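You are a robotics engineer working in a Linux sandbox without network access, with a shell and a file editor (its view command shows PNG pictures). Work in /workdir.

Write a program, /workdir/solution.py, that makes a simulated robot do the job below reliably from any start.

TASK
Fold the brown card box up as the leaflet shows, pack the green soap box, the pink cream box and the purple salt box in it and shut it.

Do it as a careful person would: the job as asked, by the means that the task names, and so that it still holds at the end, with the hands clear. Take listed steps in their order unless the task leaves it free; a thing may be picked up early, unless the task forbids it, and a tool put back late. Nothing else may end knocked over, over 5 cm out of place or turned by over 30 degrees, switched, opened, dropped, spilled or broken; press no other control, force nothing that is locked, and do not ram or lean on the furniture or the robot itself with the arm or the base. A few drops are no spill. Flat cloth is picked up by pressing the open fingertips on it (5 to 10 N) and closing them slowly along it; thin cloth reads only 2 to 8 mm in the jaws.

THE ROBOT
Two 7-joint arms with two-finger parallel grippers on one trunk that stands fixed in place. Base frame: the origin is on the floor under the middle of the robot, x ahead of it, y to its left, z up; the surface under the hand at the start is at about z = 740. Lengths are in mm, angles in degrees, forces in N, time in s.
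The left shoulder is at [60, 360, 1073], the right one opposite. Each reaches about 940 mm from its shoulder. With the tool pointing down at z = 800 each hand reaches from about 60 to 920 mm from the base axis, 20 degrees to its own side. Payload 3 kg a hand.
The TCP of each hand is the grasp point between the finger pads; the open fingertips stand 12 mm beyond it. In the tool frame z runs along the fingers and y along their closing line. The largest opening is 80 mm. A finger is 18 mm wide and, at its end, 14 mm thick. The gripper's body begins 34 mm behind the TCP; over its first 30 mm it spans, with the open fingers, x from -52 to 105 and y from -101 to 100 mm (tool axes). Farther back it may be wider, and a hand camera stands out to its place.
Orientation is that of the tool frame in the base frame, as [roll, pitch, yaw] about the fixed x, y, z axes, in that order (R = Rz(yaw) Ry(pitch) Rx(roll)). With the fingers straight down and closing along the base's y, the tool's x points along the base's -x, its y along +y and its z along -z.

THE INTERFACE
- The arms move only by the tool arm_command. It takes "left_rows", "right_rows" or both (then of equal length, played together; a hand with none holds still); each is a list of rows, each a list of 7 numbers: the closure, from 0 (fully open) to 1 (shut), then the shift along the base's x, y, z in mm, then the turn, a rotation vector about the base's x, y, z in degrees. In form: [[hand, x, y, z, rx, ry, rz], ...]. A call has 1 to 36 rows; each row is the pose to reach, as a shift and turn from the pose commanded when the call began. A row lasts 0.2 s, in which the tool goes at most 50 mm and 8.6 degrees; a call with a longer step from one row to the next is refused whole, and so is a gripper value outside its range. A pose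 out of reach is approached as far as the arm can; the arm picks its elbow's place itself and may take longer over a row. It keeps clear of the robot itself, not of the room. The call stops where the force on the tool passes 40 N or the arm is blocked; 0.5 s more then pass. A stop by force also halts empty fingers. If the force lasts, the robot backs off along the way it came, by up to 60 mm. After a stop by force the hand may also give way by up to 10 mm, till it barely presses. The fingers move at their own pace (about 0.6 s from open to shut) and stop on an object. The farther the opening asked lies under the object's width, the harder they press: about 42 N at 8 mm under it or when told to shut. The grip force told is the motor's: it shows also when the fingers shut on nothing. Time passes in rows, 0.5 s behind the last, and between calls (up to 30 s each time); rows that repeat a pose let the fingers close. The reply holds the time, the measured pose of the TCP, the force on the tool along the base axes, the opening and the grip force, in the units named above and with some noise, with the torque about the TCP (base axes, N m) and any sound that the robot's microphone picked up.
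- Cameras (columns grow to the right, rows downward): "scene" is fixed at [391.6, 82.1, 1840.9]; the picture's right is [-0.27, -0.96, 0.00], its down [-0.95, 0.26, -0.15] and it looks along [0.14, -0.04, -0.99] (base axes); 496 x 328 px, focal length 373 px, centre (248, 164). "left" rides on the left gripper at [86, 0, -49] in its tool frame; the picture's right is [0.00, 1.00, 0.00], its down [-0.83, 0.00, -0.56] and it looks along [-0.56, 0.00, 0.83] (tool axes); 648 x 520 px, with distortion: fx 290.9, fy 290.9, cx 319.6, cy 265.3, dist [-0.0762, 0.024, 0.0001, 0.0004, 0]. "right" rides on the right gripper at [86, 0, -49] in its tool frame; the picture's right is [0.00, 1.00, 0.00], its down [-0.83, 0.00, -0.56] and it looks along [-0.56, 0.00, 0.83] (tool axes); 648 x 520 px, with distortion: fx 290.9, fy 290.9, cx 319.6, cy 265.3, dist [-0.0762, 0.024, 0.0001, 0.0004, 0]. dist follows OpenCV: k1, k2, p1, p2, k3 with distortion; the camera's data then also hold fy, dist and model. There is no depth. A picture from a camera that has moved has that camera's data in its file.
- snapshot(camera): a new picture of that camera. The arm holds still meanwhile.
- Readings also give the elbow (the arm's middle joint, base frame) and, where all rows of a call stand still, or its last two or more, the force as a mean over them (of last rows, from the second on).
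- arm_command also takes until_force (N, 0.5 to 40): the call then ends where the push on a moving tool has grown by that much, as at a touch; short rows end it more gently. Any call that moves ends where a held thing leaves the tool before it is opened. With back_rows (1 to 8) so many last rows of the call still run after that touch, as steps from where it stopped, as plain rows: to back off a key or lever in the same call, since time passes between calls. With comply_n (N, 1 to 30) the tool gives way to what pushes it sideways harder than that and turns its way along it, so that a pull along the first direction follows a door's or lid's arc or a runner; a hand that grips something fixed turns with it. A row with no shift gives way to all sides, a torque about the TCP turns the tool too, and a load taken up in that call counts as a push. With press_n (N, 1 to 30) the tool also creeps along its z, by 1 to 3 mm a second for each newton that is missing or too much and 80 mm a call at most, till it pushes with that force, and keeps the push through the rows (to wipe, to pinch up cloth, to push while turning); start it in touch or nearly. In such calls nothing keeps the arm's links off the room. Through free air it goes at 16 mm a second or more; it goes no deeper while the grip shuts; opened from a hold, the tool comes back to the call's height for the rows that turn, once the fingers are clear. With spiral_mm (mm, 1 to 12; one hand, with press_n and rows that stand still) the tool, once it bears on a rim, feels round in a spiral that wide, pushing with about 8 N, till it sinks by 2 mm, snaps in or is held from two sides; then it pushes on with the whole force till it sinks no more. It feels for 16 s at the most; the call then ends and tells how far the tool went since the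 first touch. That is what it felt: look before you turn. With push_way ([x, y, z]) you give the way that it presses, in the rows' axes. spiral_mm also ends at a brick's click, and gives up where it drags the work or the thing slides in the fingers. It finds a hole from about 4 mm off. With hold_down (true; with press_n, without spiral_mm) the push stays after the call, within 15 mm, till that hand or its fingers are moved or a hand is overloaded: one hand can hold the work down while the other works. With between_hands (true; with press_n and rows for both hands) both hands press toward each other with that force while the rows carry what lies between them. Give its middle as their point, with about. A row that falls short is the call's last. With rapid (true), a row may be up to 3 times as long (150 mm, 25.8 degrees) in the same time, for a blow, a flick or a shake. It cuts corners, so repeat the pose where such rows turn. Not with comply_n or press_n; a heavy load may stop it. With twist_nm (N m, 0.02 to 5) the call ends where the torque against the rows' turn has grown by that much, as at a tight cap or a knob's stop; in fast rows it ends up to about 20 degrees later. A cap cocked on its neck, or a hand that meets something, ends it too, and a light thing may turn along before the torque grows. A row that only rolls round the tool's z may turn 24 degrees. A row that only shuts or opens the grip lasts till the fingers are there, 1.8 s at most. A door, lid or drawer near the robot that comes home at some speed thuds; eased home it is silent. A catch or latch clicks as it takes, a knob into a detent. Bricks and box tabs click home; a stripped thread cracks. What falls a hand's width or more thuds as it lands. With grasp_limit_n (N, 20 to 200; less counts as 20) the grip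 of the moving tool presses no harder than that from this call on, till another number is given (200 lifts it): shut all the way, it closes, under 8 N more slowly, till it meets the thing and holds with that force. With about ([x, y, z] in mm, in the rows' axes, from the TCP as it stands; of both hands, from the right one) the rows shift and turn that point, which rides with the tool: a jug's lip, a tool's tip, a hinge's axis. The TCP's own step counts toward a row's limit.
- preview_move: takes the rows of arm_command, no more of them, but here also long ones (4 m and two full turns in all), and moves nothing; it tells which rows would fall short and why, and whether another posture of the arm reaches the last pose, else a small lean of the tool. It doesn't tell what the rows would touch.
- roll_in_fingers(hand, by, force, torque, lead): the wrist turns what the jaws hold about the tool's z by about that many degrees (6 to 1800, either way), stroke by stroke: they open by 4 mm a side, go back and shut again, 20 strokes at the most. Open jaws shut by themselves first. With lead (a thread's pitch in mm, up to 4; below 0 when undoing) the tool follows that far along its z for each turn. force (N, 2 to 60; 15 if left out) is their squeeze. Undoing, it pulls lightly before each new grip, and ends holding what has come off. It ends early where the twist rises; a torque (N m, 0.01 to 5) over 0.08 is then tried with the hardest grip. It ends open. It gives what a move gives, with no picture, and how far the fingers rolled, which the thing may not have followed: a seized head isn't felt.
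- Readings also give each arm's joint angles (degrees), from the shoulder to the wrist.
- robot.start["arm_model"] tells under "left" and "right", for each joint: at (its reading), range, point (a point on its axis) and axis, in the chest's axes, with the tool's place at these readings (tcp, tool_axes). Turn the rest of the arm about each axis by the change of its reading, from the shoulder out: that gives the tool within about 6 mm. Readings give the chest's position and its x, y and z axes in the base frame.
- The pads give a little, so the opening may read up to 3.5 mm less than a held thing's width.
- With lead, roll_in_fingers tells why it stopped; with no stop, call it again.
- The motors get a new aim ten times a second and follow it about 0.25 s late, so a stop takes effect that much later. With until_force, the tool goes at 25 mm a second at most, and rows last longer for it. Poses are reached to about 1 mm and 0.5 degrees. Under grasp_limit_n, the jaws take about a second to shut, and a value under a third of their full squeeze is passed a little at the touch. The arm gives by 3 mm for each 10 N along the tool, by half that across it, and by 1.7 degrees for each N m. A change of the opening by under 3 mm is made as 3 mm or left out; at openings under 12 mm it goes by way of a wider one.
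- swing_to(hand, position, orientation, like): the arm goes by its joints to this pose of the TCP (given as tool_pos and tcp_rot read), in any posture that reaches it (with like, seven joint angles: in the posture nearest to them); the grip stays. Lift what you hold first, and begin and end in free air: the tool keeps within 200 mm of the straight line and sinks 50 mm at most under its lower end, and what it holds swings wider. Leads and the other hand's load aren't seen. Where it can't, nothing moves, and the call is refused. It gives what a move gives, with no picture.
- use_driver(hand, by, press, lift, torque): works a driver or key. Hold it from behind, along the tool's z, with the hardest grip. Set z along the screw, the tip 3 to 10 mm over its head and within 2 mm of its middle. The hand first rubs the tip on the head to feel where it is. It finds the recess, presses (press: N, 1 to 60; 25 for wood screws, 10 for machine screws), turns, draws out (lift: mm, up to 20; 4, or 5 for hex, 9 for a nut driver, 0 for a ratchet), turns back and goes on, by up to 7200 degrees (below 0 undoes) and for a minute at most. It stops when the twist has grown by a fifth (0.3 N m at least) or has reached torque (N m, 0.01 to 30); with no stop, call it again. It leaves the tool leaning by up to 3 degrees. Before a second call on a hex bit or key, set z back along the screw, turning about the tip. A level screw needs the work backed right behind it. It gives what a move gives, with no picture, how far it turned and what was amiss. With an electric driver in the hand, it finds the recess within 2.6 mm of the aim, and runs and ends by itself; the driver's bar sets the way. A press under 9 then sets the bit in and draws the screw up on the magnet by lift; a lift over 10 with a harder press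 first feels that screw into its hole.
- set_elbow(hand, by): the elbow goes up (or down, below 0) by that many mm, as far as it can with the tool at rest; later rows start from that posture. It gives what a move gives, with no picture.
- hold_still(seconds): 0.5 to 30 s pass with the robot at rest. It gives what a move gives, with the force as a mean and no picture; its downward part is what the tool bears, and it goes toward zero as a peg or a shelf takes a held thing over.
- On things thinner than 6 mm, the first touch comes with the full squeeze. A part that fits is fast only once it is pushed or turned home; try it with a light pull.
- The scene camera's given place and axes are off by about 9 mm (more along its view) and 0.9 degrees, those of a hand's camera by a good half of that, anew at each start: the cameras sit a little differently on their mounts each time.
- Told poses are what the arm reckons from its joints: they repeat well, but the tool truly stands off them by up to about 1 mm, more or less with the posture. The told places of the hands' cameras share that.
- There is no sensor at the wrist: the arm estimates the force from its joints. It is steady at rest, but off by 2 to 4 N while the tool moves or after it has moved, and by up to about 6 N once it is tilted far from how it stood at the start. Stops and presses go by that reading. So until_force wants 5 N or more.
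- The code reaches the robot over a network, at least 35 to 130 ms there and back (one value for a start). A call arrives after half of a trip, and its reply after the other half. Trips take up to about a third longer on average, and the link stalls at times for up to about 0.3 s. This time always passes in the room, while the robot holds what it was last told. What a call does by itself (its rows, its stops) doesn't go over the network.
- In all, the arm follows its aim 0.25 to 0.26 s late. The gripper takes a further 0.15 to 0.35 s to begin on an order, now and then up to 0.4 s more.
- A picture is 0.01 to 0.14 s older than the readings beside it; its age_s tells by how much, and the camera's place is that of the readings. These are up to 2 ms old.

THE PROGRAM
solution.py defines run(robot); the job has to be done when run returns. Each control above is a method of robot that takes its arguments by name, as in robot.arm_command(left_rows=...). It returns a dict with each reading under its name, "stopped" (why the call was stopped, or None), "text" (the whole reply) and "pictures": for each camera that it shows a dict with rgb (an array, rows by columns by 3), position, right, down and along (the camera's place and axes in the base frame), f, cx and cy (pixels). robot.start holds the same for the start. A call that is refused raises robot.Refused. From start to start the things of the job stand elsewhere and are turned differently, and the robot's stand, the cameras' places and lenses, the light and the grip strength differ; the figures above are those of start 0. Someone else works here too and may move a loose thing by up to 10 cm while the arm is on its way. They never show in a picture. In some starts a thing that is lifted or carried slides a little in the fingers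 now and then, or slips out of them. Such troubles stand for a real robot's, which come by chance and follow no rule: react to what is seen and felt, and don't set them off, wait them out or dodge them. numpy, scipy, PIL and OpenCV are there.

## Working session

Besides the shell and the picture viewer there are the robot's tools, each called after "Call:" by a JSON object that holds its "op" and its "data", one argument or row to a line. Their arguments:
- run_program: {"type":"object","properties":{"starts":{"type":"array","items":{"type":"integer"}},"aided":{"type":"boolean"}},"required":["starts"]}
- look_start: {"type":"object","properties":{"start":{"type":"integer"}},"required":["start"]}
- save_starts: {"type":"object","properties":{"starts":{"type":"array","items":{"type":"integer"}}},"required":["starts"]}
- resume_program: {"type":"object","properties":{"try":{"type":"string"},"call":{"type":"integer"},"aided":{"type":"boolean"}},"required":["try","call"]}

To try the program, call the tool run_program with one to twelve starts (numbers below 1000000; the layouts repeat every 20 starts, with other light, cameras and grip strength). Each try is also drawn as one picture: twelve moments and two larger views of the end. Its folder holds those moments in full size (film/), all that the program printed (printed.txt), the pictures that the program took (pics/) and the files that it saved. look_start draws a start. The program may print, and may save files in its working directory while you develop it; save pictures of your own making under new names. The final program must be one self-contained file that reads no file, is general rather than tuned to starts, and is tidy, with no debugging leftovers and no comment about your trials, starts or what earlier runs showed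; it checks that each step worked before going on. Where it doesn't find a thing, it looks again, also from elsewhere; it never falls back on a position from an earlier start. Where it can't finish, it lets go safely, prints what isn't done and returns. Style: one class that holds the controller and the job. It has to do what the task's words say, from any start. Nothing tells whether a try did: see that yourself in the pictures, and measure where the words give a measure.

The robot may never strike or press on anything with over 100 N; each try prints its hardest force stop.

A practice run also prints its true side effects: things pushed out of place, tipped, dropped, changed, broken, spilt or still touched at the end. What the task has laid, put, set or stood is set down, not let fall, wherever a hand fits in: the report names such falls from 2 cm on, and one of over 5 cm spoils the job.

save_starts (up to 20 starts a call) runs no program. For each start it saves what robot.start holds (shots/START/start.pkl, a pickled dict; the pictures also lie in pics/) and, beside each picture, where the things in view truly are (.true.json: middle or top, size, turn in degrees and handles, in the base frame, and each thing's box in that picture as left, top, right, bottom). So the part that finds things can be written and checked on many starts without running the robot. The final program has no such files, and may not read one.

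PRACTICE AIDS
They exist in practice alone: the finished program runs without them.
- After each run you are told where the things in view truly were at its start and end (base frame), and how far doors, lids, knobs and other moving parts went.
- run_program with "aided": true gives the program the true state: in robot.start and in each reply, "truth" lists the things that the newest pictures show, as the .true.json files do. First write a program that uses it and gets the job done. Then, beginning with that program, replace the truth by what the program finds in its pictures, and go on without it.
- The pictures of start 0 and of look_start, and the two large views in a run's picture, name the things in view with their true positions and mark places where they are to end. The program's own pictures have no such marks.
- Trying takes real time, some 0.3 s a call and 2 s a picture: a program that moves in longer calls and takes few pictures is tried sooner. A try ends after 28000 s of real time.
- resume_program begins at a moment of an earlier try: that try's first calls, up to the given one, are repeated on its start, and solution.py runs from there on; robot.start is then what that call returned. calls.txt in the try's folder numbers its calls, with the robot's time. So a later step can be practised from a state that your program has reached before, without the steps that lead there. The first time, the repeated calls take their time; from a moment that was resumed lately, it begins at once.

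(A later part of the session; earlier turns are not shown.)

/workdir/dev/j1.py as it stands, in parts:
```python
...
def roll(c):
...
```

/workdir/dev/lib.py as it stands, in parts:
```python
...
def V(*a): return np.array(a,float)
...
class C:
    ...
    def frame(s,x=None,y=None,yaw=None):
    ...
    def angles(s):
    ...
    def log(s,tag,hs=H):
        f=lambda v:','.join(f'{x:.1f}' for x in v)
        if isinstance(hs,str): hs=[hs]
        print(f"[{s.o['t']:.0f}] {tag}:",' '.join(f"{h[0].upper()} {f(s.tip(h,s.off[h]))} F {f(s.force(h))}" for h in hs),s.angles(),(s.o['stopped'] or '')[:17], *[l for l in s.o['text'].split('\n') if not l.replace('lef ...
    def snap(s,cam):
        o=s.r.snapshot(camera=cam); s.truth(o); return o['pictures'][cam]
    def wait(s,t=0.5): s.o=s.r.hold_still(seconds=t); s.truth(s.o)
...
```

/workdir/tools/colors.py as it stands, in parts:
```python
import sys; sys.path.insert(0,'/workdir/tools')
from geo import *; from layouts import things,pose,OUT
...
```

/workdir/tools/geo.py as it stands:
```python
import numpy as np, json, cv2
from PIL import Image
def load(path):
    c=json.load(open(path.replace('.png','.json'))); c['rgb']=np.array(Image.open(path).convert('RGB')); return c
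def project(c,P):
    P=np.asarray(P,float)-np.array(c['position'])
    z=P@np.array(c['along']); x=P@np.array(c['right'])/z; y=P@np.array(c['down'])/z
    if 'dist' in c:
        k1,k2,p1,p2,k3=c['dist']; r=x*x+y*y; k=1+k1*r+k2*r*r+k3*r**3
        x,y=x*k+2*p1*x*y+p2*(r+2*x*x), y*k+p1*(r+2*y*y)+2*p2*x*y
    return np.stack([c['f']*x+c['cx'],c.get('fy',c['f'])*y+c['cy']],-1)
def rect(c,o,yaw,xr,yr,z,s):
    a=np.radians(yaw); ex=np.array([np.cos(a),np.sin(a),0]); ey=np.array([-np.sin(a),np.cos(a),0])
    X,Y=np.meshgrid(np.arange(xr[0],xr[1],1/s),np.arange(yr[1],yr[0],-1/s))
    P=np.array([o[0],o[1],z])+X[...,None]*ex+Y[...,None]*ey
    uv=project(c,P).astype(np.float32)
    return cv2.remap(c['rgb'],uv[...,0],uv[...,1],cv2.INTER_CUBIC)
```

View /workdir/view/a.png

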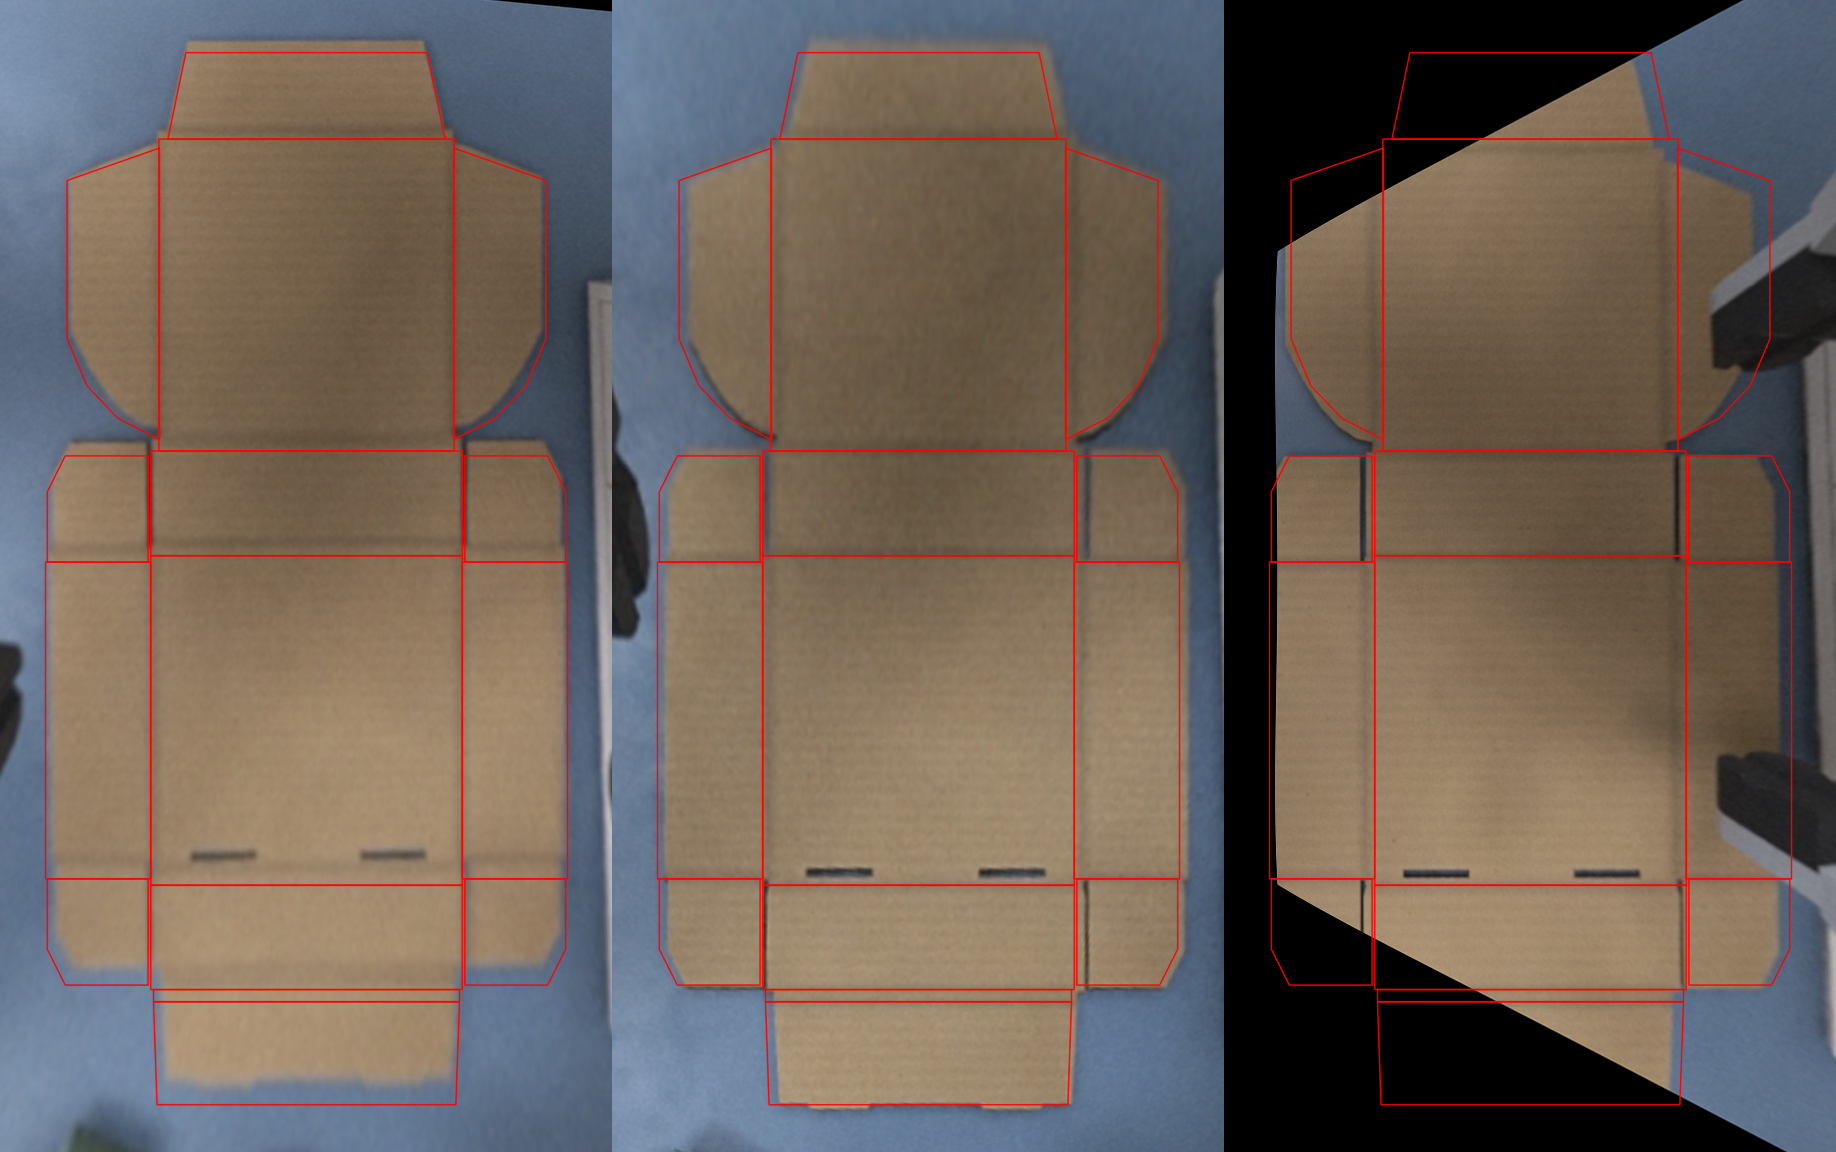

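```bash
cd /workdir; mkdir -p src; cat > src/a_head.py <<'E'
"""Fold a card mailer box from its flat blank, pack three cartons in it and shut it.

Box frame: the origin is on the table under the middle of the base, Y points to the lid, X to the
side that is farther from the robot, z up. A hand's attitude is (heading, tilt, roll): heading is
the direction of its camera side, tilt leans the wrist to that side and roll along the closing
line. Lengths are in mm, angles in degrees, forces in N.
"""
from types import SimpleNamespace

import cv2
import numpy as np
from scipy.optimize import least_squares
from scipy.spatial import ConvexHull
from scipy.spatial.transform import Rotation

LEFT, RIGHT = "left", "right"
NEAR, FAR = -1, 1
CARD = 3.0


def vec(*values):
    return np.array(values, float)


def sin(angle):
    return np.sin(np.radians(angle))


def cos(angle):
    return np.cos(np.radians(angle))


def spin(angle):
    return Rotation.from_euler("z", angle, degrees=True)


def attitude(angles):
    return Rotation.from_euler("xyz", (angles[2] + 180, angles[1], angles[0]), degrees=True)


def both_halves(half):
    return half + [(-x, y) for x, y in reversed(half)]


# The blank, parents first. Each panel: parent, a point on its crease, the axis it folds about, outline.
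PANELS = {
    "base": (None, (0, 0), (1, 0), both_halves([(86.5, -91.5), (86.5, 91.5)])),
    "front": ("base", (0, -91.5), (-1, 0), both_halves([(86.5, -149.5), (86.5, -91.5)])),
    "top": ("front", (0, -149.5), (-1, 0), both_halves([(85, -156.3), (85, -149.5)])),
    "inner": ("top", (0, -156.3), (-1, 0),
              both_halves([(29, -213.5), (31, -216.5), (65, -216.5), (67, -213.5), (83, -213.5), (85, -156.3)])),
    "back": ("base", (0, 91.5), (1, 0), both_halves([(86.5, 91.5), (86.5, 149.7)])),
    "lid": ("back", (0, 149.7), (1, 0), both_halves([(82, 149.7), (82, 323)])),
    "flap": ("lid", (0, 323), (1, 0), both_halves([(77, 323), (67, 371)])),
}
for s in (NEAR, FAR):
    PANELS["side", s] = ("base", (s * 86.5, 0), (0, -s),
                         [(s * x, y) for x, y in ((86.5, -88), (145, -88), (145, 88), (86.5, 88))])
    for name, e in (("front ear", -1), ("back ear", 1)):
        PANELS[name, s] = (("side", s), (0, e * 88), (e, 0),
                           [(s * x, e * y) for x, y in ((88, 88), (144, 88), (144, 127), (134, 147), (88, 147))])
    PANELS["wing", s] = ("lid", (s * 81.7, 0), (0, -s),
                         [(s * x, y) for x, y in ((81.7, 156), (105, 168), (122, 186), (133, 212), (133, 300),
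                                                  (81.7, 318))])

# Pixel classes, told apart by their colour against the table's.
OTHER, TABLE, BROWN, GREEN, PINK, PURPLE = range(6)

# Top-down maps of the table: corner, cells along x and y, cell size.
MAP_CORNER, MAP_SHAPE, CELL = vec(150, -620), (230, 360), 4.0
E
cat > src/c_vision.py <<'E'

    # ------------------------------------------------------------------ pictures

    def view_of(self, camera, picture):
        """Class every pixel by its colour against the table's, which cancels the camera's cast."""
        light = np.log(cv2.GaussianBlur(picture["rgb"].astype(np.float32), (0, 0), 0.8) + 4)
        red, green, blue = np.moveaxis(light, 2, 0)
        warm, tint = red - blue, green - (red + blue) / 2
        if camera not in self.cast:
            bluest = (warm < np.percentile(warm, 8) + 0.1) & (green > 3.7)
            self.cast[camera] = np.median(warm[bluest]), np.median(tint[bluest])
        warm, tint = warm - self.cast[camera][0], tint - self.cast[camera][1]
        classes = np.select(
            [(warm < 0.15) & (np.abs(tint) < 0.08), (warm > 0.56) & (np.abs(tint - 0.04) < 0.1),
             (tint > 0.085) & (warm > 0.15) & (warm < 0.55), (tint < -0.09) & (warm > 0.42),
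             (tint < -0.09) & (warm < 0.33)], [TABLE, BROWN, GREEN, PINK, PURPLE], OTHER).astype(np.uint8)
        return SimpleNamespace(
            camera=camera, warm=warm, classes=classes, position=vec(*picture["position"]),
            axes=np.array([picture[axis] for axis in ("right", "down", "along")], float),
            focal=vec(picture["f"], picture.get("fy", picture["f"])), centre=vec(picture["cx"], picture["cy"]),
            distortion=picture.get("dist", (0, 0, 0, 0, 0)))

    def look(self, camera):
        return self.view_of(camera, self.robot.snapshot(camera=camera)["pictures"][camera])

    def eye(self, view):
        """The camera's position and axes, corrected for how it sits on its mount."""
        mount = self.mounts[view.camera]
        turn = Rotation.from_rotvec(mount[3:], degrees=True).as_matrix()
        return view.position + mount[:3] @ view.axes, turn @ view.axes

    def project(self, view, points):
        """Pixels of base-frame points; what is out of the lens's range goes far outside the picture."""
        position, axes = self.eye(view)
        local = (points - position) @ axes.T
        depth = np.maximum(local[..., 2], np.hypot(local[..., 0], local[..., 1]) / 2.5 + 1e-6)
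        x, y = local[..., 0] / depth, local[..., 1] / depth
        k1, k2, p1, p2, k3 = view.distortion
        r2 = x * x + y * y
        radial = 1 + r2 * (k1 + r2 * (k2 + r2 * k3))
        bent = (x * radial + 2 * p1 * x * y + p2 * (r2 + 2 * x * x), y * radial + 2 * p2 * x * y + p1 * (r2 + 2 * y * y))
        return np.stack(bent, -1) * view.focal + view.centre

    @staticmethod
    def sample(image, pixels, smooth=False):
        pixels = pixels.astype(np.float32)
        return cv2.remap(image, pixels[..., 0], pixels[..., 1], cv2.INTER_LINEAR if smooth else cv2.INTER_NEAREST)

    def from_above(self, view):
        """The view's classes on the top-down map."""
        cells = MAP_CORNER + CELL * np.moveaxis(np.indices(MAP_SHAPE), 0, -1)
        return self.sample(view.classes, self.project(view, np.dstack([cells, np.full(MAP_SHAPE, self.table)])))

    @staticmethod
    def match(evidence, shapes_at, yaws, around=None):
        """Best (x, y, yaw) and score of a pattern on a map; shapes_at(yaw) lists weighted polygons."""
        half, best = 110, (-np.inf, None)
        padded = cv2.copyMakeBorder(evidence.astype(np.float32), half, half, half, half, cv2.BORDER_CONSTANT)
        cells = MAP_CORNER + CELL * np.moveaxis(np.indices(MAP_SHAPE), 0, -1)
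        barred = False if around is None else np.linalg.norm(cells - around[:2], axis=2) > 160
        for yaw in yaws:
            pattern = np.zeros((2 * half + 1,) * 2, np.float32)
            for polygon, weight in shapes_at(yaw):
                corners = np.round(polygon[:, 1::-1] / CELL + half).astype(np.int32)
                cv2.fillPoly(pattern, [corners], max(weight, 0) or weight)
            score = np.where(barred, -np.inf, cv2.matchTemplate(padded, pattern, cv2.TM_CCORR) / np.abs(pattern).sum())
            cell = np.unravel_index(score.argmax(), MAP_SHAPE)
            if score[cell] > best[0]:
                best = score[cell], vec(*cells[cell], yaw)
        return best[1], best[0]

    # ------------------------------------------------------------------ the box in pictures

    def world(self, points):
        return spin(self.box[2]).apply(points) + (*self.box[:2], self.table)

    def local(self, points):
        return spin(-self.box[2]).apply(points - vec(*self.box[:2], self.table))

    def placements(self):
        """For each panel, the turn and shift that take it from the flat blank to its place in the box frame."""
        placed = {None: (np.eye(3), np.zeros(3))}
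        for name, (parent, point, axis, _) in PANELS.items():
            turn = Rotation.from_rotvec(vec(*axis, 0) * self.folds[name], degrees=True).as_matrix()
            point, (outer_turn, outer_shift) = vec(*point, CARD / 2), placed[parent]
            placed[name] = outer_turn @ turn, outer_turn @ (point - turn @ point) + outer_shift
        return placed

    def rim(self):
        """Points along all panel edges in the box frame, with each one's edge direction and panel normal."""
        placed, parts = self.placements(), []
        for name, (points, directions) in self.rim_points.items():
            turn, shift = placed[name]
            parts.append((points @ turn.T + shift, directions @ turn.T, np.tile(turn[:, 2], (len(points), 1))))
        return [np.concatenate(part) for part in zip(*parts)]

    @staticmethod
    def along_outline(outline):
        corners = np.c_[outline, np.full(len(outline), CARD / 2)]
        points, directions = [], []
        for start, end in zip(corners, np.roll(corners, -1, 0)):
            length = np.linalg.norm(end - start)
            for way in np.linspace(3, length - 3, int(length / 6)) if length > 12 else ():
                points.append(start + (end - start) * way / length)
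                directions.append((end - start) / length)
        return np.array(points), np.array(directions)

    def silhouette(self, view):
        """Mask of the pixels that the box covers, as it is believed to stand."""
        mask, placed = np.zeros(view.classes.shape, np.uint8), self.placements()
        for name, (_, _, _, outline) in PANELS.items():
            turn, shift = placed[name]
            corners = np.array(outline)
            dense = np.linspace(corners, np.roll(corners, -1, 0), 8, endpoint=False).transpose(1, 0, 2).reshape(-1, 2)
            for face in (0, CARD):
                pixels = self.project(view, self.world(np.c_[dense, np.full(len(dense), face)] @ turn.T + shift))
                cv2.fillPoly(mask, [np.round(pixels * 8).astype(np.int32)], 1, shift=3)
        return mask

    def edges(self, view, span):
        """Pair rim points on the silhouette with the card-to-table edge found within span pixels."""
        points, directions, normals = self.rim()
        pixels = self.project(view, self.world(points))
        tangent = self.project(view, self.world(points + directions)) - pixels
        length = np.linalg.norm(tangent, axis=1, keepdims=True)
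        across = tangent[:, ::-1] * (1, -1) / np.maximum(length, 1e-6)
        lift = self.project(view, self.world(points + normals * CARD / 2)) - pixels
        index = np.tile(np.arange(len(points)), 2)
        outward = np.concatenate([across, -across])
        face = np.sign((lift[index] * outward).sum(1, keepdims=True))
        start = pixels[index] + face * lift[index]
        covered = self.sample(self.silhouette(view), start[:, None] + outward[:, None] * vec(2, 4, 7)[:, None])
        steps = np.arange(-span - 4, span + 4.1, 0.5)
        lines = start[:, None] + outward[:, None] * steps[:, None]
        warm, classes = self.sample(view.warm, lines, smooth=True), self.sample(view.classes, lines)
        inner, outer = warm[:, 1:-15], warm[:, 15:-1]
        level = (inner + outer) / 2
        crossing = ((classes[:, 1:-15] == BROWN) & (classes[:, 15:-1] == TABLE)
                    & (warm[:, 8:-8] >= level) & (warm[:, 9:-7] < level))
        nearest = np.where(crossing, np.abs(steps[8:-8]), np.inf).argmin(1)
        row = np.arange(len(index))
        before, after = warm[row, nearest + 8], warm[row, nearest + 9]
        offset = steps[nearest + 8] + 0.5 * (before - level[row, nearest]) / np.maximum(before - after, 1e-6)
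        keep = crossing.any(1) & ~covered.any(1) & (length[index, 0] > 0.15)
        return index[keep], face[keep] * CARD / 2, (start + outward * offset[:, None])[keep], outward[keep]

    def fit(self, views, creases=(), calibrate=False, spans=(14, 7, 3)):
        """Lay the box's outline on its edges in the views; gives the number of edge points that agree.

        The box's pose and the named creases are free; with calibrate also the cameras' mounts and the table's height.
        """
        cameras = sorted({view.camera for view in views}) if calibrate else []
        guess = vec(*self.box, self.table, *[self.folds[name] for name in creases],
                    *[value for camera in cameras for value in self.mounts[camera]])
        prior = np.r_[guess[:4 + len(creases)], np.zeros(6 * len(cameras))]
        spread = vec(20, 20, 8, self.table_doubt if calibrate else 0.01, *[15] * len(creases),
                     *[4, 4, 4, 0.5, 0.5, 0.5] * len(cameras))

        def adopt(values):
            self.box, self.table = values[:3].copy(), values[3]
            self.folds.update(zip(creases, values[4:]))
            self.mounts.update(zip(cameras, values[4 + len(creases):].reshape(-1, 6).copy()))

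        def misses(values):
            adopt(values)
            points, _, normals = self.rim()
            return np.concatenate([
                ((self.project(view, self.world(points[index] + face * normals[index])) - found) * outward).sum(1)
                for view, (index, face, found, outward) in zip(views, pairs)])

        def residuals(values):
            miss = misses(values) / (span / 4)
            return np.r_[np.sign(miss) * np.sqrt(np.log1p(miss ** 2)), (values - prior) / spread]

        for span in spans:
            pairs = [self.edges(view, span) for view in views]
            if sum(len(pair[0]) for pair in pairs) < 15:
                return 0
            guess = least_squares(residuals, guess, x_scale=np.minimum(spread, 1), max_nfev=15).x
            agreeing = int((np.abs(misses(guess)) < 1.2).sum())
        return agreeing

    def search(self, views, yaws, around=None):
        """Find the box roughly, without a good guess, by matching its shadow on the table from the first view."""
        maps = np.array([self.from_above(view) for view in views])
        evidence = np.sign((maps == BROWN).sum(0) - (maps == TABLE).sum(0))
        placed, eye = self.placements(), self.eye(views[0])[0] - (*self.box[:2], self.table)
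        panels = [np.c_[outline, np.full(len(outline), CARD)] @ placed[name][0].T + placed[name][1]
                  for name, (_, _, _, outline) in PANELS.items()]

        def shapes_at(yaw):
            turned = [spin(yaw).apply(panel) for panel in panels]
            shadows = [eye + (p - eye) * eye[2] / np.maximum(eye[2] - p[:, 2:], 0.3 * eye[2]) for p in turned]
            margins = [(p + 25 * vec(cos(a), sin(a), 0), -1) for p in shadows for a in range(0, 360, 45)]
            return margins + [(p, 1) for p in shadows]

        self.box, score = self.match(evidence, shapes_at, yaws, around)
        return score
E
cat > tools/vt.py <<'E'
"offline vision harness"
import sys,glob,time,re,json; sys.path.insert(0,'/workdir/tools')
from geo import load
import numpy as np, cv2
from PIL import Image
src=open('/workdir/src/a_head.py').read()+'''
class B:
    def __init__(self):
        self.cast={}; self.mounts={c:np.zeros(6) for c in (LEFT,RIGHT,'scene')}; self.table=740.; self.table_doubt=8; self.box=vec(520,120,0)
        self.folds=dict.fromkeys(PANELS,0.); self.rim_points={n:self.along_outline(p[3]) for n,p in PANELS.items()}
'''+open('/workdir/src/c_vision.py').read()
exec(src)
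def views(b,run,pat='*'):
    run=glob.glob(f'/workdir/runs/{run}')[0]; out=[]
    for f in sorted(glob.glob(f'{run}/pics/{pat}.png')):
        n=f.split('/')[-1][:-4]
        if n.startswith('000') or 'scene' in n: continue
        p=load(f); v=b.view_of(n.split('_')[1],p); v.rgb=p['rgb']; v.name=n; out.append(v)
    return out
def overlay(b,v,span=3):
    im=v.rgb.copy(); m=b.silhouette(v); cs,_=cv2.findContours(m,cv2.RETR_LIST,cv2.CHAIN_APPROX_NONE); cv2.drawContours(im,cs,-1,(255,0,0),1)
    for p in b.edges(v,span)[2]: cv2.circle(im,tuple(np.round(p).astype(int)),1,(0,255,0),-1)
    return im[::-1,::-1]
def sheet(ims,cols=3,sc=1):
    ims=list(ims)+[np.zeros_like(ims[0])]*(-len(ims)%cols)
    o=np.vstack([np.hstack(ims[i:i+cols]) for i in range(0,len(ims),cols)]); Image.fromarray(cv2.resize(o,None,fx=sc,fy=sc,interpolation=cv2.INTER_AREA)).save('/workdir/view/a.png')
E
cat > tools/t1.py <<'E'
from vt import *
np.set_printoptions(precision=1,suppress=True,linewidth=200)
R={}
for run in sorted(glob.glob('/workdir/runs/04[56]*')):
    name=run.split('/')[-1]; b=B(); V=views(b,name); t=time.time()
    fr=np.array([[float(x) for x in m] for m in re.findall(r'frame (\S+) (\S+) (\S+)',open(run+'/printed.txt').read())])
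    sc=b.search(V[:2],range(-180,180,4)); c=b.box.copy(); t1=time.time()-t
    n=b.fit(V[:4],calibrate=True,spans=(16,8,4,3)); e=b.box-fr[0]; tb=b.table
    out=f'{name:12s} sc {sc:.2f} coarse {c-fr[0]} n {n} err {e[:2]} {e[2]:.2f} z {tb:.1f} L {b.mounts["left"]} R {b.mounts["right"]} t {t1:.1f} {time.time()-t:.1f}'
    for v in V[:4]:
        i,f,found,o=b.edges(v,3); P,_,N=b.rim(); r=((b.project(v,b.world(P[i]+f*N[i]))-found)*o).sum(1)
        D=b.rim()[1][i]; A=np.cross(D,[0,0,1]); k=((b.project(v,b.world(P[i]+A))-b.project(v,b.world(P[i])))*o).sum(1)
        for j,rr,kk,a in zip(i,r,k,A): R.setdefault(j,[]).append(-rr/kk*a[:2])
    n=b.fit(V[4:5]); e=b.box-fr[0]; out+=f' | L1 {n} {e[:2]} {e[2]:.2f}'
    if len(fr)>1 and len(V)>6:
        b.box=fr[-1]+[3,-3,1]; n=b.fit(V[-1:]); e=b.box-fr[-1]; out+=f' | R1 {n} {e[:2]} {e[2]:.2f}'
    print(out)
P=b.rim()[0]
for j in sorted(R):
    if len(R[j])>8 and j%3==0: print(P[j,:2],np.median(R[j],0),end=' ; ')
E
cd tools; python3 t1.py
```

```text
045_start0   sc 0.87 coarse [-4.8  4.   0.9] n 728 err [1.  1.4] 0.32 z 738.7 L [-3.3  2.9  2.1  0.3  0.   0.2] R [-1.4  1.5 -6.8  0.3 -0.1  0.3] t 0.5 1.0 | L1 77 [-1.  1.] 0.07 | R1 119 [2.5 1.4] 0.05
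045_start11  sc 0.88 coarse [-5.8  2.6  1.9] n 802 err [0.6 1.1] 0.18 z 746.1 L [-1.2  7.  -5.7  0.3 -0.3 -0.2] R [ 2.3  3.5 -5.  -0.2 -0.1  0.2] t 0.4 0.9 | L1 90 [1.  0.9] 0.11 | R1 162 [0.7 2.4] -0.11
045_start19  sc 0.91 coarse [ 1.6  3.6 -1.8] n 813 err [0.3 0.5] -0.47 z 737.2 L [-3.2 -2.1  2.9 -0.4 -0.2 -0.2] R [-6.3 -1.2 -3.1 -0.2 -0.1 -0.1] t 0.4 1.0 | L1 94 [0.6 0.1] -0.73 | R1 166 [0.7 1.8] -0.25
045_start9   sc 0.90 coarse [ 0.   1.6 -0.5] n 724 err [1.2 0.6] -0.25 z 746.8 L [-0.1  3.4  0.7  0.4 -0.3 -0.4] R [-0.3  3.3 -4.7 -0.3 -0.6  0.2] t 0.4 0.9 | L1 83 [-0.4  1.4] -0.62 | R1 119 [1.8 1.2] -0.20
046_start10  sc 0.81 coarse [-1.   6.8  1.8] n 800 err [0.3 1.2] 0.08 z 742.0 L [  2.8  -1.4 -10.9   0.7   0.3   0.8] R [-1.5  1.1  3.7 -0.4 -0.   0.2] t 0.4 0.9 | L1 84 [-1.9  1.2] -0.28 | R1 134 [0.4 1.6] 0.07
046_start17  sc 0.82 coarse [-5.2  2.4 -1.2] n 645 err [-1.4  0.5] 0.35 z 744.7 L [ 2.4  0.3 -6.5 -0.1  0.5 -0.1] R [-1.8  3.8 -5.   0.2 -0.1  0.4] t 0.4 0.8 | L1 74 [-2.4 -3.3] 0.33
046_start18  sc 0.88 coarse [-7.4  4.2 -1.7] n 781 err [1.2 0.4] 0.03 z 748.6 L [-2.   8.  -7.3  0.1 -0.1  0.2] R [ 0.5  3.9 -6.8 -0.4  0.1 -0.7] t 0.4 0.9 | L1 88 [-1.2 -0.5] -0.27 | R1 141 [1.  0.7] 0.04
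046_start20  sc 0.90 coarse [11.2  4.   0.9] n 738 err [0.7 1.9] 0.28 z 744.7 L [ 3.9 -4.   6.7 -0.2  0.2 -0.1] R [-1.  -2.4 -6.8 -0.2 -0.3  0.4] t 0.4 1.0 | L1 102 [-1.3  2.1] 0.20 | R1 118 [ 1.7 -0.2] 0.38
046_start29  sc 0.90 coarse [ 0.   1.6 -0.5] n 719 err [2.2 0.1] -0.27 z 741.2 L [-1.7  2.5 -0.2 -0.   0.   0. ] R [ 3.1 -0.1  2.1 -0.3 -0.6  0.1] t 0.4 0.9 | L1 68 [1.4 0.7] -0.57 | R1 139 [2.9 0.5] 0.03
046_start3   sc 0.88 coarse [2.8 3.7 1.1] n 834 err [0.1 1.9] 0.24 z 743.7 L [ 2.5  2.6 -6.8 -0.3  0.4  0.5] R [ 1.  -0.7 -0.1 -0.2 -0.   0. ] t 0.5 1.0 | L1 91 [-2.6 -1.1] -0.09
046_start5   sc 0.88 coarse [1.  0.5 0.4] n 819 err [-0.2  1.7] 0.03 z 737.3 L [-3.5 -3.1  0.9  0.4 -0.6  0.1] R [-1.1  2.1 -0.6 -0.8 -0.2  0.4] t 0.5 1.1 | L1 106 [-1.4  1.7] -0.10
046_start6   sc 0.81 coarse [-2.1  2.2 -0.2] n 728 err [-0.3  1.2] 0.42 z 733.3 L [-4.5  1.  -1.  -0.1 -0.2  0.9] R [-6.2  4.  -0.5 -0.4  0.2  0.4] t 0.5 0.9 | L1 95 [0.5 0.3] 0.27
[  34.  -216.5] [0.  0.3] ; [  55.  -216.5] [ 0. -0.] ; [  80.  -213.5] [0.  0.2] ; [  83.6 -197.7] [-1.6  0.1] ; [  84.2 -178.5] [-1.2  0. ] ; [  84.9 -159.3] [-1.2  0. ] ; [ -84.7 -165.7] [0.9 0. ] ; [ -84.  -184.9] [1.2 0. ] ; [ -83.3 -204.1] [1.4 0. ] ; [ -70.  -213.5] [ 0.  -0.1] ; [ -48.  -216.5] [ 0.  -0.1] ; [ -26.  -213.5] [ 0.  -0.1] ; [  -6.5 -213.5] [ 0.  -0.1] ; [  13.  -213.5] [ 0. -0.] ; [ 79. 323.] [ 0.  -0.2] ; [-82. 320.] [-1.1  0. ] ; [-82.  152.7] [-1.7  0. ] ; [ 73.9 338. ] [0.1 0. ] ; [ 70.1 356. ] [-0.3 -0.1] ; [ 64. 371.] [0.  0.4] ; [ 45.7 371. ] [0.  0.8] ; [ 27.4 371. ] [0.  0.9] ; [  9.1 371. ] [0. 1.] ; [ -9.1 371. ] [0.  0.6] ; [-27.4 371. ] [0.  0.8] ; [-45.7 371. ] [0. 1.] ; [-64. 371.] [0.  0.4] ; [-70.1 356. ] [ 0.4 -0.1] ; [-73.9 338. ] [-0.1  0. ] ; [-145.   -72.9] [-0.1  0. ] ; [-145.   -54.6] [-0.1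  0. ] ; [-145.   -36.4] [-0.2  0. ] ; [-145.   -18.2] [-0.1  0. ] ; [-145.    0.] [-0.1  0. ] ; [-145.    18.2] [-0.1  0. ] ; [-145.    36.4] [-0.1  0. ] ; [-145.    54.6] [-0.1  0. ] ; [-145.    72.9] [-0.1  0. ] ; [-144.   -97.6] [0.7 0. ] ; [-144.  -117.4] [0.7 0. ] ; [-139. -137.] [-0.2 -0.1] ; [-124.3 -147. ] [ 0.  -2.1] ; [-104.3 -147. ] [ 0.  -2.1] ; [-144.   91.] [0.6 0. ] ; [-144.   110.8] [0.8 0. ] ; [-142.7  129.7] [ 0.5 -0.3] ; [-131.  147.] [0.  0.5] ; [-111.  147.] [0.  0.7] ; [-91. 147.] [0. 0.] ; [-96.3 163.5] [-1.3 -2.5] ; [-111.4  174.7] [-0.2 -0.2] ; [-123.2  188.8] [1.6 0.7] ; [-131.8  209.2] [0.2 0.1] ; [-133.   227.6] [0.4 0. ] ; [-133.   246.5] [0.5 0. ] ; [-133.   265.5] [0.5 0. ] ; [-133.   284.4] [0.5 0. ] ; [-130.2  301. ] [ 1.2 -3.4] ; [-113.1  307. ] [ 0.8 -2.4] ; [-95.9 313. ] [ 0.8 -2.2] ; [145. -85.] [-0.2  0. ] ; [145.  -66.8] [0.1 0. ] ; [145.  -48.6] [0.1 0. ] ; [145.  -30.4] [0.1 0. ] ; [145.  -12.1] [0.1 0. ] ; [145.    6.1] [0.2 0. ] ; [145.   24.3] [0.1 0. ] ; [145.   42.5] [0.1 0. ] ; [145.   60.7] [0.1 0. ] ; [145.   78.9] [-0.1  0. ] ; [ 144.  -104.2] [-0.8  0. ] ; [ 144. -124.] [-0.8  0. ] ; [ 135.3 -144.3] [ 0.1 -0. ] ; [ 117.7 -147. ] [ 0. -2.] ; [  97.7 -147. ] [ 0.  -2.2] ; [144.   97.6] [-1.  0.] ; [144.  117.4] [-0.9  0. ] ; [139. 137.] [-0.5 -0.3] ; [124.3 147. ] [0.  0.6] ; [104.3 147. ] [0.  0.6] ; [ 84.4 157.4] [ 1.  -1.9] ; [102.3 166.6] [ 0.8 -1.6] ; [115.6 179.3] [-0.3  0.3] ; [126.1 195.6] [-0.9  0.4] ; [133. 215.] [-0.6  0. ] ; [133.  233.9] [-0.5  0. ] ; [133.  252.8] [-0.5  0. ] ; [133.  271.8] [-0.5  0. ] ; [133.  290.7] [-0.6  0. ] ; [124.5 303. ] [-1.1 -3. ] ; [107.3 309. ] [-0.8 -2.2] ; [ 90.2 315. ] [-0.7 -1.9] ; 
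```

```bash
cd /workdir; python3 - <<'E'
s=open('src/a_head.py').read()
i=s.index('PANELS = {'); j=s.index('# Pixel classes')
s=s[:i]+'''PANELS = {
    "base": (None, (0, 0), (1, 0), both_halves([(86.5, -91.5), (86.5, 91.5)])),
    "front": ("base", (0, -91.5), (-1, 0), both_halves([(86.5, -149.5), (86.5, -91.5)])),
    "top": ("front", (0, -149.5), (-1, 0), both_halves([(84, -156.3), (85, -149.5)])),
    "inner": ("top", (0, -156.3), (-1, 0),
              both_halves([(29, -213.5), (31, -216.5), (65, -216.5), (67, -213.5), (81.5, -213.5), (84, -156.3)])),
    "back": ("base", (0, 91.5), (1, 0), both_halves([(86.5, 91.5), (86.5, 149.7)])),
    "lid": ("back", (0, 149.7), (1, 0), both_halves([(83, 149.7), (83, 323)])),
    "flap": ("lid", (0, 323), (1, 0), both_halves([(77.3, 323), (66.5, 371.7)])),
}
SIDE = [(86.5, -88), (145, -88), (145, 88), (86.5, 88)]
FRONT_EAR = [(88, -88), (143.3, -88), (143.3, -128), (133.5, -149), (88, -149)]
BACK_EAR = [(88, 88), (143.3, 88), (143.3, 127), (133.5, 147.6), (88, 147.6)]
WING = [(81.7, 154), (98, 161.3), (112, 174.7), (122, 189), (132.5, 212), (132.5, 297), (81.7, 316)]
for s in (NEAR, FAR):
    PANELS["side", s] = "base", (s * 86.5, 0), (0, -s), [(s * x, y) for x, y in SIDE]
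    PANELS["front ear", s] = ("side", s), (0, -88), (-1, 0), [(s * x, y) for x, y in FRONT_EAR]
    PANELS["back ear", s] = ("side", s), (0, 88), (1, 0), [(s * x, y) for x, y in BACK_EAR]
    PANELS["wing", s] = "lid", (s * 81.7, 0), (0, -s), [(s * x, y) for x, y in WING]

'''+s[j:]
open('src/a_head.py','w').write(s)
s=open('tools/t1.py').read()
s=s.replace("n=b.fit(V[:4],calibrate=True,spans=(16,8,4,3))","b.table_doubt=0.01; n=b.fit(V[:5],calibrate=True,spans=(16,8,4,3))").replace("for v in V[:4]:","for v in V[:5]:").replace("j%3==0","np.abs(np.median(R[j],0)).max()>0.5").replace("sc {sc:.2f} coarse {c-fr[0]} ","")
s=s.replace("    n=b.fit(V[4:5])","    k=b.box.copy()\n    for v in V[:4]: b.fit([v]); out+=f' {b.box-k}'\n    n=b.fit(V[4:5])")
open('tools/t1.py','w').write(s)
E
cd tools; python3 t1.py
```

```text
045_start0   n 929 err [0.1 0.2] 0.11 z 740.0 L [-4.4  4.1  1.1  0.2 -0.   0. ] R [-0.7  0.6 -7.3  0.4 -0.   0.2] t 0.5 0.9 [-0.2  0.2 -0. ] [0.3 0.8 0.2] [ 0.2 -0.1  0.1] [ 0.2 -0.  -0.1] | L1 111 [-0.1 -0. ] 0.02 | R1 129 [ 1.6 -0.1] -0.08
045_start11  n 939 err [-0.   0.2] -0.07 z 740.0 L [-1.   3.3  0.2  0.5 -0.3 -0.4] R [ 3.9 -1.2  1.2 -0.  -0.   0.1] t 0.4 1.0 [-0.5  0.   0. ] [-0.3  2.2  0.1] [ 0.  -0.1 -0. ] [0.1 0.  0. ] | L1 108 [0.6 0.2] -0.04 | R1 171 [0.3 1. ] -0.29
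045_start19  n 1051 err [0.2 0.6] -0.40 z 740.0 L [-3.8 -2.3  0.5 -0.2 -0.2 -0.1] R [-7.1 -1.4 -4.4 -0.  -0.2 -0. ] t 0.4 0.9 [-0.   0.1  0. ] [-0.  -0.2  0.1] [0.1 0.1 0.1] [-0.1 -0.1 -0. ] | L1 123 [0.2 0.5] -0.48 | R1 167 [0.6 1.4] -0.15
045_start9   n 916 err [0.9 0.3] -0.16 z 740.0 L [-0.5  1.9  6.6  0.2 -0.3 -0.2] R [ 1.2 -0.7  2.5 -0.1 -0.4  0.2] t 0.4 0.8 [-0.2 -0.2  0. ] [0.  0.3 0.1] [ 0.2 -0.4  0.1] [ 0.3  0.2 -0.1] | L1 114 [0.7 0.4] -0.21 | R1 136 [1.6 0.6] -0.19
046_start10  n 1028 err [0.1 0.9] 0.09 z 740.0 L [ 3.2 -0.3 -9.5  0.5  0.3  0.8] R [-1.1 -2.4  7.2 -0.1  0.   0.1] t 0.4 0.7 [-0.  -0.1 -0. ] [ 0.1  0.3 -0. ] [ 0.2 -0.4  0. ] [ 0.2  0.1 -0. ] | L1 135 [-0.1  0.9] 0.08 | R1 156 [-0.4  1.5] -0.05
046_start17  n 772 err [-1.5  0.3] 0.15 z 740.0 L [ 1.8  0.4 -3.5 -0.3  0.4 -0.2] R [-2.2  0.6  0.4  0.3 -0.2  0.2] t 0.4 0.9 [-0.3  0.2 -0. ] [-0.4  0.7  0. ] [ 0.4 -0.7  0. ] [ 0.3  0.4 -0.1] | L1 96 [-0.9 -1.1] 0.19
046_start18  n 973 err [ 0.4 -0.3] -0.07 z 740.0 L [-0.9  5.4  0.6  0.1  0.1  0.1] R [ 0.1 -4.1  3.6  0.  -0.1 -0.9] t 0.4 0.9 [-0.3  0.   0. ] [0.2 1.1 0.1] [ 0.1 -0.3  0. ] [0.4 0.2 0. ] | L1 116 [ 0.3 -0.6] -0.10 | R1 157 [-0.7  1. ] -0.05
046_start20  n 996 err [0.1 1.6] 0.23 z 740.0 L [ 3.1 -5.  11.5 -0.2  0.2 -0.1] R [-0.6 -4.2 -2.2 -0.3 -0.3  0.3] t 0.4 0.8 [ 0.1 -0.1 -0.1] [0.1 0.3 0.1] [0.1 0.1 0.1] [ 0.1 -0.  -0.1] | L1 129 [-0.1  1.5] 0.18 | R1 128 [0.2 1.8] 0.25
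046_start29  n 921 err [ 2.  -0.1] -0.17 z 740.0 L [-2.5  3.1  0.6 -0.2 -0.1  0.1] R [ 4.3 -1.7  4.  -0.2 -0.5  0.1] t 0.4 0.9 [0. 0. 0.] [0.  0.1 0.1] [ 0.  -0.1  0. ] [ 0.1  0.  -0. ] | L1 119 [ 1.8 -0.1] -0.20 | R1 158 [2.3 0.4] 0.07
046_start3   n 1034 err [-1.  -0.1] -0.12 z 740.0 L [ 3.3  2.9 -3.2 -0.4  0.5  0.2] R [ 3.4 -4.3  4.5 -0.1  0.2 -0.3] t 0.4 0.9 [ 0.2 -0.1  0. ] [-0.4  1.5  0.1] [ 0.1 -0.3  0. ] [ 0.3  0.1 -0.1] | L1 124 [-1.4 -0.2] -0.17
046_start5   n 1030 err [-0.2  1.6] -0.01 z 740.0 L [-2.8 -0.6 -2.7  0.2 -0.5  0.1] R [-1.5  1.4 -1.8 -0.6 -0.2  0.3] t 0.5 0.9 [ 0.2  0.3 -0. ] [0.2 0.1 0.1] [-0.1 -0.2  0. ] [-0.  -0.2  0. ] | L1 122 [-0.4  1.8] -0.10
046_start6   n 917 err [-0.2  0.8] 0.09 z 740.0 L [-3.7  4.4 -7.6 -0.2 -0.1  0.7] R [-5.2  3.9 -5.2 -0.1  0.3  0.3] t 0.4 0.8 [-0.   0.2  0. ] [-0.   0.1  0.1] [-0. -0.  0.] [ 0.  -0.1  0. ] | L1 119 [-0.3  0.6] 0.01
[ 68.5 362.7] [-0.5 -0.1] ; [ 67.1 368.8] [-0.7 -0.2] ; [ 57.5 371.7] [0.  0.6] ; [ 51.4 371.7] [0.  0.6] ; [ 45.4 371.7] [0.  0.6] ; [ 39.3 371.7] [0.  0.6] ; [ 33.3 371.7] [0.  0.6] ; [ 27.2 371.7] [0.  0.6] ; [ 21.2 371.7] [0.  0.6] ; [ 15.1 371.7] [0.  0.6] ; [  9.1 371.7] [0.  0.6] ; [  3.  371.7] [0.  0.5] ; [ -9.1 371.7] [0.  0.5] ; [-15.1 371.7] [0.  0.5] ; [-21.2 371.7] [0.  0.5] ; [-45.4 371.7] [0.  0.5] ; [-51.4 371.7] [0.  0.6] ; [-57.5 371.7] [0.  0.6] ; [-67.1 368.8] [ 0.8 -0.2] ; [-68.5 362.7] [ 0.5 -0.1] ; [-120.3  186.5] [0.5 0.4] ; [-129.7  298.1] [ 0.3 -0.8] ; [-124.   300.2] [ 0.2 -0.6] ; [-84.5 314.9] [-0.3  0.7] ; [ 95.3 160.1] [ 0.3 -0.7] ; [100.2 163.4] [ 0.5 -0.5] ; [129.7 298.1] [-0.3 -0.9] ; [124.  300.2] [-0.3 -0.7] ; [118.4 302.3] [-0.2 -0.6] ; 
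```

```bash
cd /workdir; python3 - <<'E'
import json,glob,numpy as np,pickle
for r in ('042','043','044'):
    d=glob.glob(f'runs/{r}*')[0]; J=[json.loads(l) for l in open(d+'/joints.txt')]
    print(r,{k:v['n'] for k,v in pickle.load(open(d+'/marks.pkl','rb')).items()})
    for j in J[::3]: print(j[0],np.round(j[2]).astype(int),np.round(j[3]).astype(int))
E
grep -h -A1 "tipped" runs/038*/printed.txt | head; cat runs/038*/printed.txt | sed -n 1,200p | grep -E "back|held|turned|free|down|off|box \[" | cut -c1-200
```

```text
042 {'wingR': 161, 'flap': 171, 'end': 185}
161 [ 35   8  -5 152  33  18 -93] [ 11  48  29 105 -37  37 -27]
164 [  18   47   -4   99   42   35 -110] [ 11  48  29 105 -37  37 -27]
167 [  17   48   -3   98   41   36 -108] [ 11  48  29 105 -37  37 -28]
170 [  20   33   -6  110   40   38 -106] [ 11  48  29 105 -37  37 -28]
174 [ 45  34 -27 132  39  22 -15] [ 11  48  29 105 -37  37 -28]
177 [ 42  33 -25 132  40  21 -17] [ 11  48  29 104 -37  37 -28]
180 [ 51  21 -37 136  27  28  -8] [ 11  48  29 104 -37  37 -28]
043 {'swing': 186, 'tuckflap': 198, 'press': 210, 'end': 220}
186 [ 51  21 -37 136  27  28  -8] [  1  32  38 113 -27  44 -36]
189 [ 37 -27 -51 157 -30  45 -49] [ 32  48  19  84 -18  50  57]
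195 [ 37 -27 -51 157 -30  45 -49] [ -3   8  16 137  32  35 -14]
201 [ 67  40 -30 111  53  35 -90] [ -8  15  16 137  41  33 -28]
207 [ 66  41 -29 111  53  35 -90] [-12  24  19 135  43  26 -34]
212 [ 66  40 -29 111  53  35 -90] [  2  23  15 134 -14  24  28]
216 [ 72  21 -42 124  40  40 -89] [ -1  12  19 135  -7  34  23]
044 {'tuckflap': 199, 'press': 211, 'end': 228}
199 [ 37 -27 -51 157 -30  45 -49] [ -8  15  16 137  41  33 -28]
204 [ 56  37 -20 111  86  38 -31] [-12  18  18 137  41  30 -30]
210 [ 65  40 -26 108  65  35  -9] [-14  22  18 136  42  28 -35]
215 [ 72  45 -33 105  54  39   4] [-18  18  14 136  38  35 -37]
221 [ 71  45 -32 105  55  38   4] [-18  18  14 136  38  35 -37]
[165] tipped gap 9.6 23.8N: L -2.2,-56.7,97.2 F 0.9,-0.5,3.6  BW=22 LID=4 box=499,117,786 y-1 t26 
[-10.5, 24.8, 43.8, 136.4, 39.6, 13.9, -9.9]
[167] tipped gap 9.6 24.2N: L -1.9,14.0,158.8 F 1.4,-1.7,7.4  LBE=94 RBE=90 BW=56 LID=-0 box=499,152,817 y-1 t56 
[-54.7, 29.6, 70.2, 141.4, 65.7, 34.1, -49.0]
[169] tipped gap 9.6 23.7N: L -1.4,105.9,181.8 F 3.0,2.6,33.3  BW=87 box=499,197,833 y-1 t86 
[-70.1, 45.0, 61.2, 138.0, 57.1, 61.8, -58.9]
--- back (call 86)
[169] held: L -1.4,105.9,181.8 F 3.0,2.6,33.3  
[178] back: L -0.3,-90.4,15.3 F -0.3,2.1,14.0  BW=30 LID=-2 box=500,98,742 y0 t0 
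[180] turned: L 3.3,-90.0,15.0 F 4.6,-0.5,14.9 R 190.8,-342.2,197.6 F -0.4,0.6,0.2  box=491,107,741 y-35 t0 
[185] free: L -201.1,-41.3,192.1 F 1.6,-0.5,0.9 R 186.6,-341.4,197.5 F 1.0,1.2,-0.5  FW=90 IW=90 
[198] down gap 47.7 18.8N: R -32.5,25.7,14.7 F -0.2,0.3,0.4  
[200] off gap 52.5 0.0N: R -32.4,25.1,119.1 F -0.2,1.0,-0.5  
green soap box [-31.6  24.6  14. ] -90.33346130511535
[214] down gap 29.2 19.2N: R 0.5,-40.7,17.5 F -0.2,-0.4,6.9  
[217] off gap 35.5 0.1N: R 0.6,-40.3,119.6 F -1.2,1.2,-0.6  box=490,105,741 y-35 t0 
pink cream box [  0.2 -42.4  14. ] 0.7417928811992169
[232] down gap 44.4 18.5N: R 34.2,25.7,14.6 F -0.7,0.8,0.4  
[234] off gap 49.6 0.1N: R 35.1,25.2,119.6 F -0.6,1.6,-0.6  
purple salt box [34.3 25.9 14. ] -90.33346130511535
```

```bash
cd /workdir; ls runs/038*/pics runs/036*/pics runs/028*/pics runs/034*/pics| grep -v json | tr '\n' ' '
```

```text
runs/028_start8/pics: 044_right.png 045_scene.png 069_left.png 073_left.png 074_right.png  runs/034_start8/pics: 091_right.png  runs/036_start8/pics: 099_left.png 110_left.png 114_scene.png 117_scene.png 120_scene.png  runs/038_start8/pics: 113_left.png 118_left.png 123_scene.png 126_scene.png 129_left.png 131_scene.png 139_right.png 147_right.png 156_right.png 
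```

```bash
cd /workdir; python3 - <<'E'
from PIL import Image, ImageDraw
import glob
fs=['028*/pics/044_right','028*/pics/069_left','028*/pics/074_right','034*/pics/091_right','036*/pics/099_left','036*/pics/110_left','038*/pics/118_left','038*/pics/129_left','038*/pics/131_scene','038*/pics/139_right','038*/pics/156_right','038*/pics/123_scene']
o=Image.new('RGB',(486*4,390*3))
for n,f in enumerate(fs):
    im=Image.open(glob.glob(f'runs/{f}.png')[0]).convert('RGB')
    if 'scene' not in f: im=im.rotate(180).resize((486,390))
    ImageDraw.Draw(im).text((4,4),f,fill=(255,255,0)); o.paste(im,(486*(n%4),390*(n//4)))
o.save('view/a.png')
E
```

```text
(no output)
```

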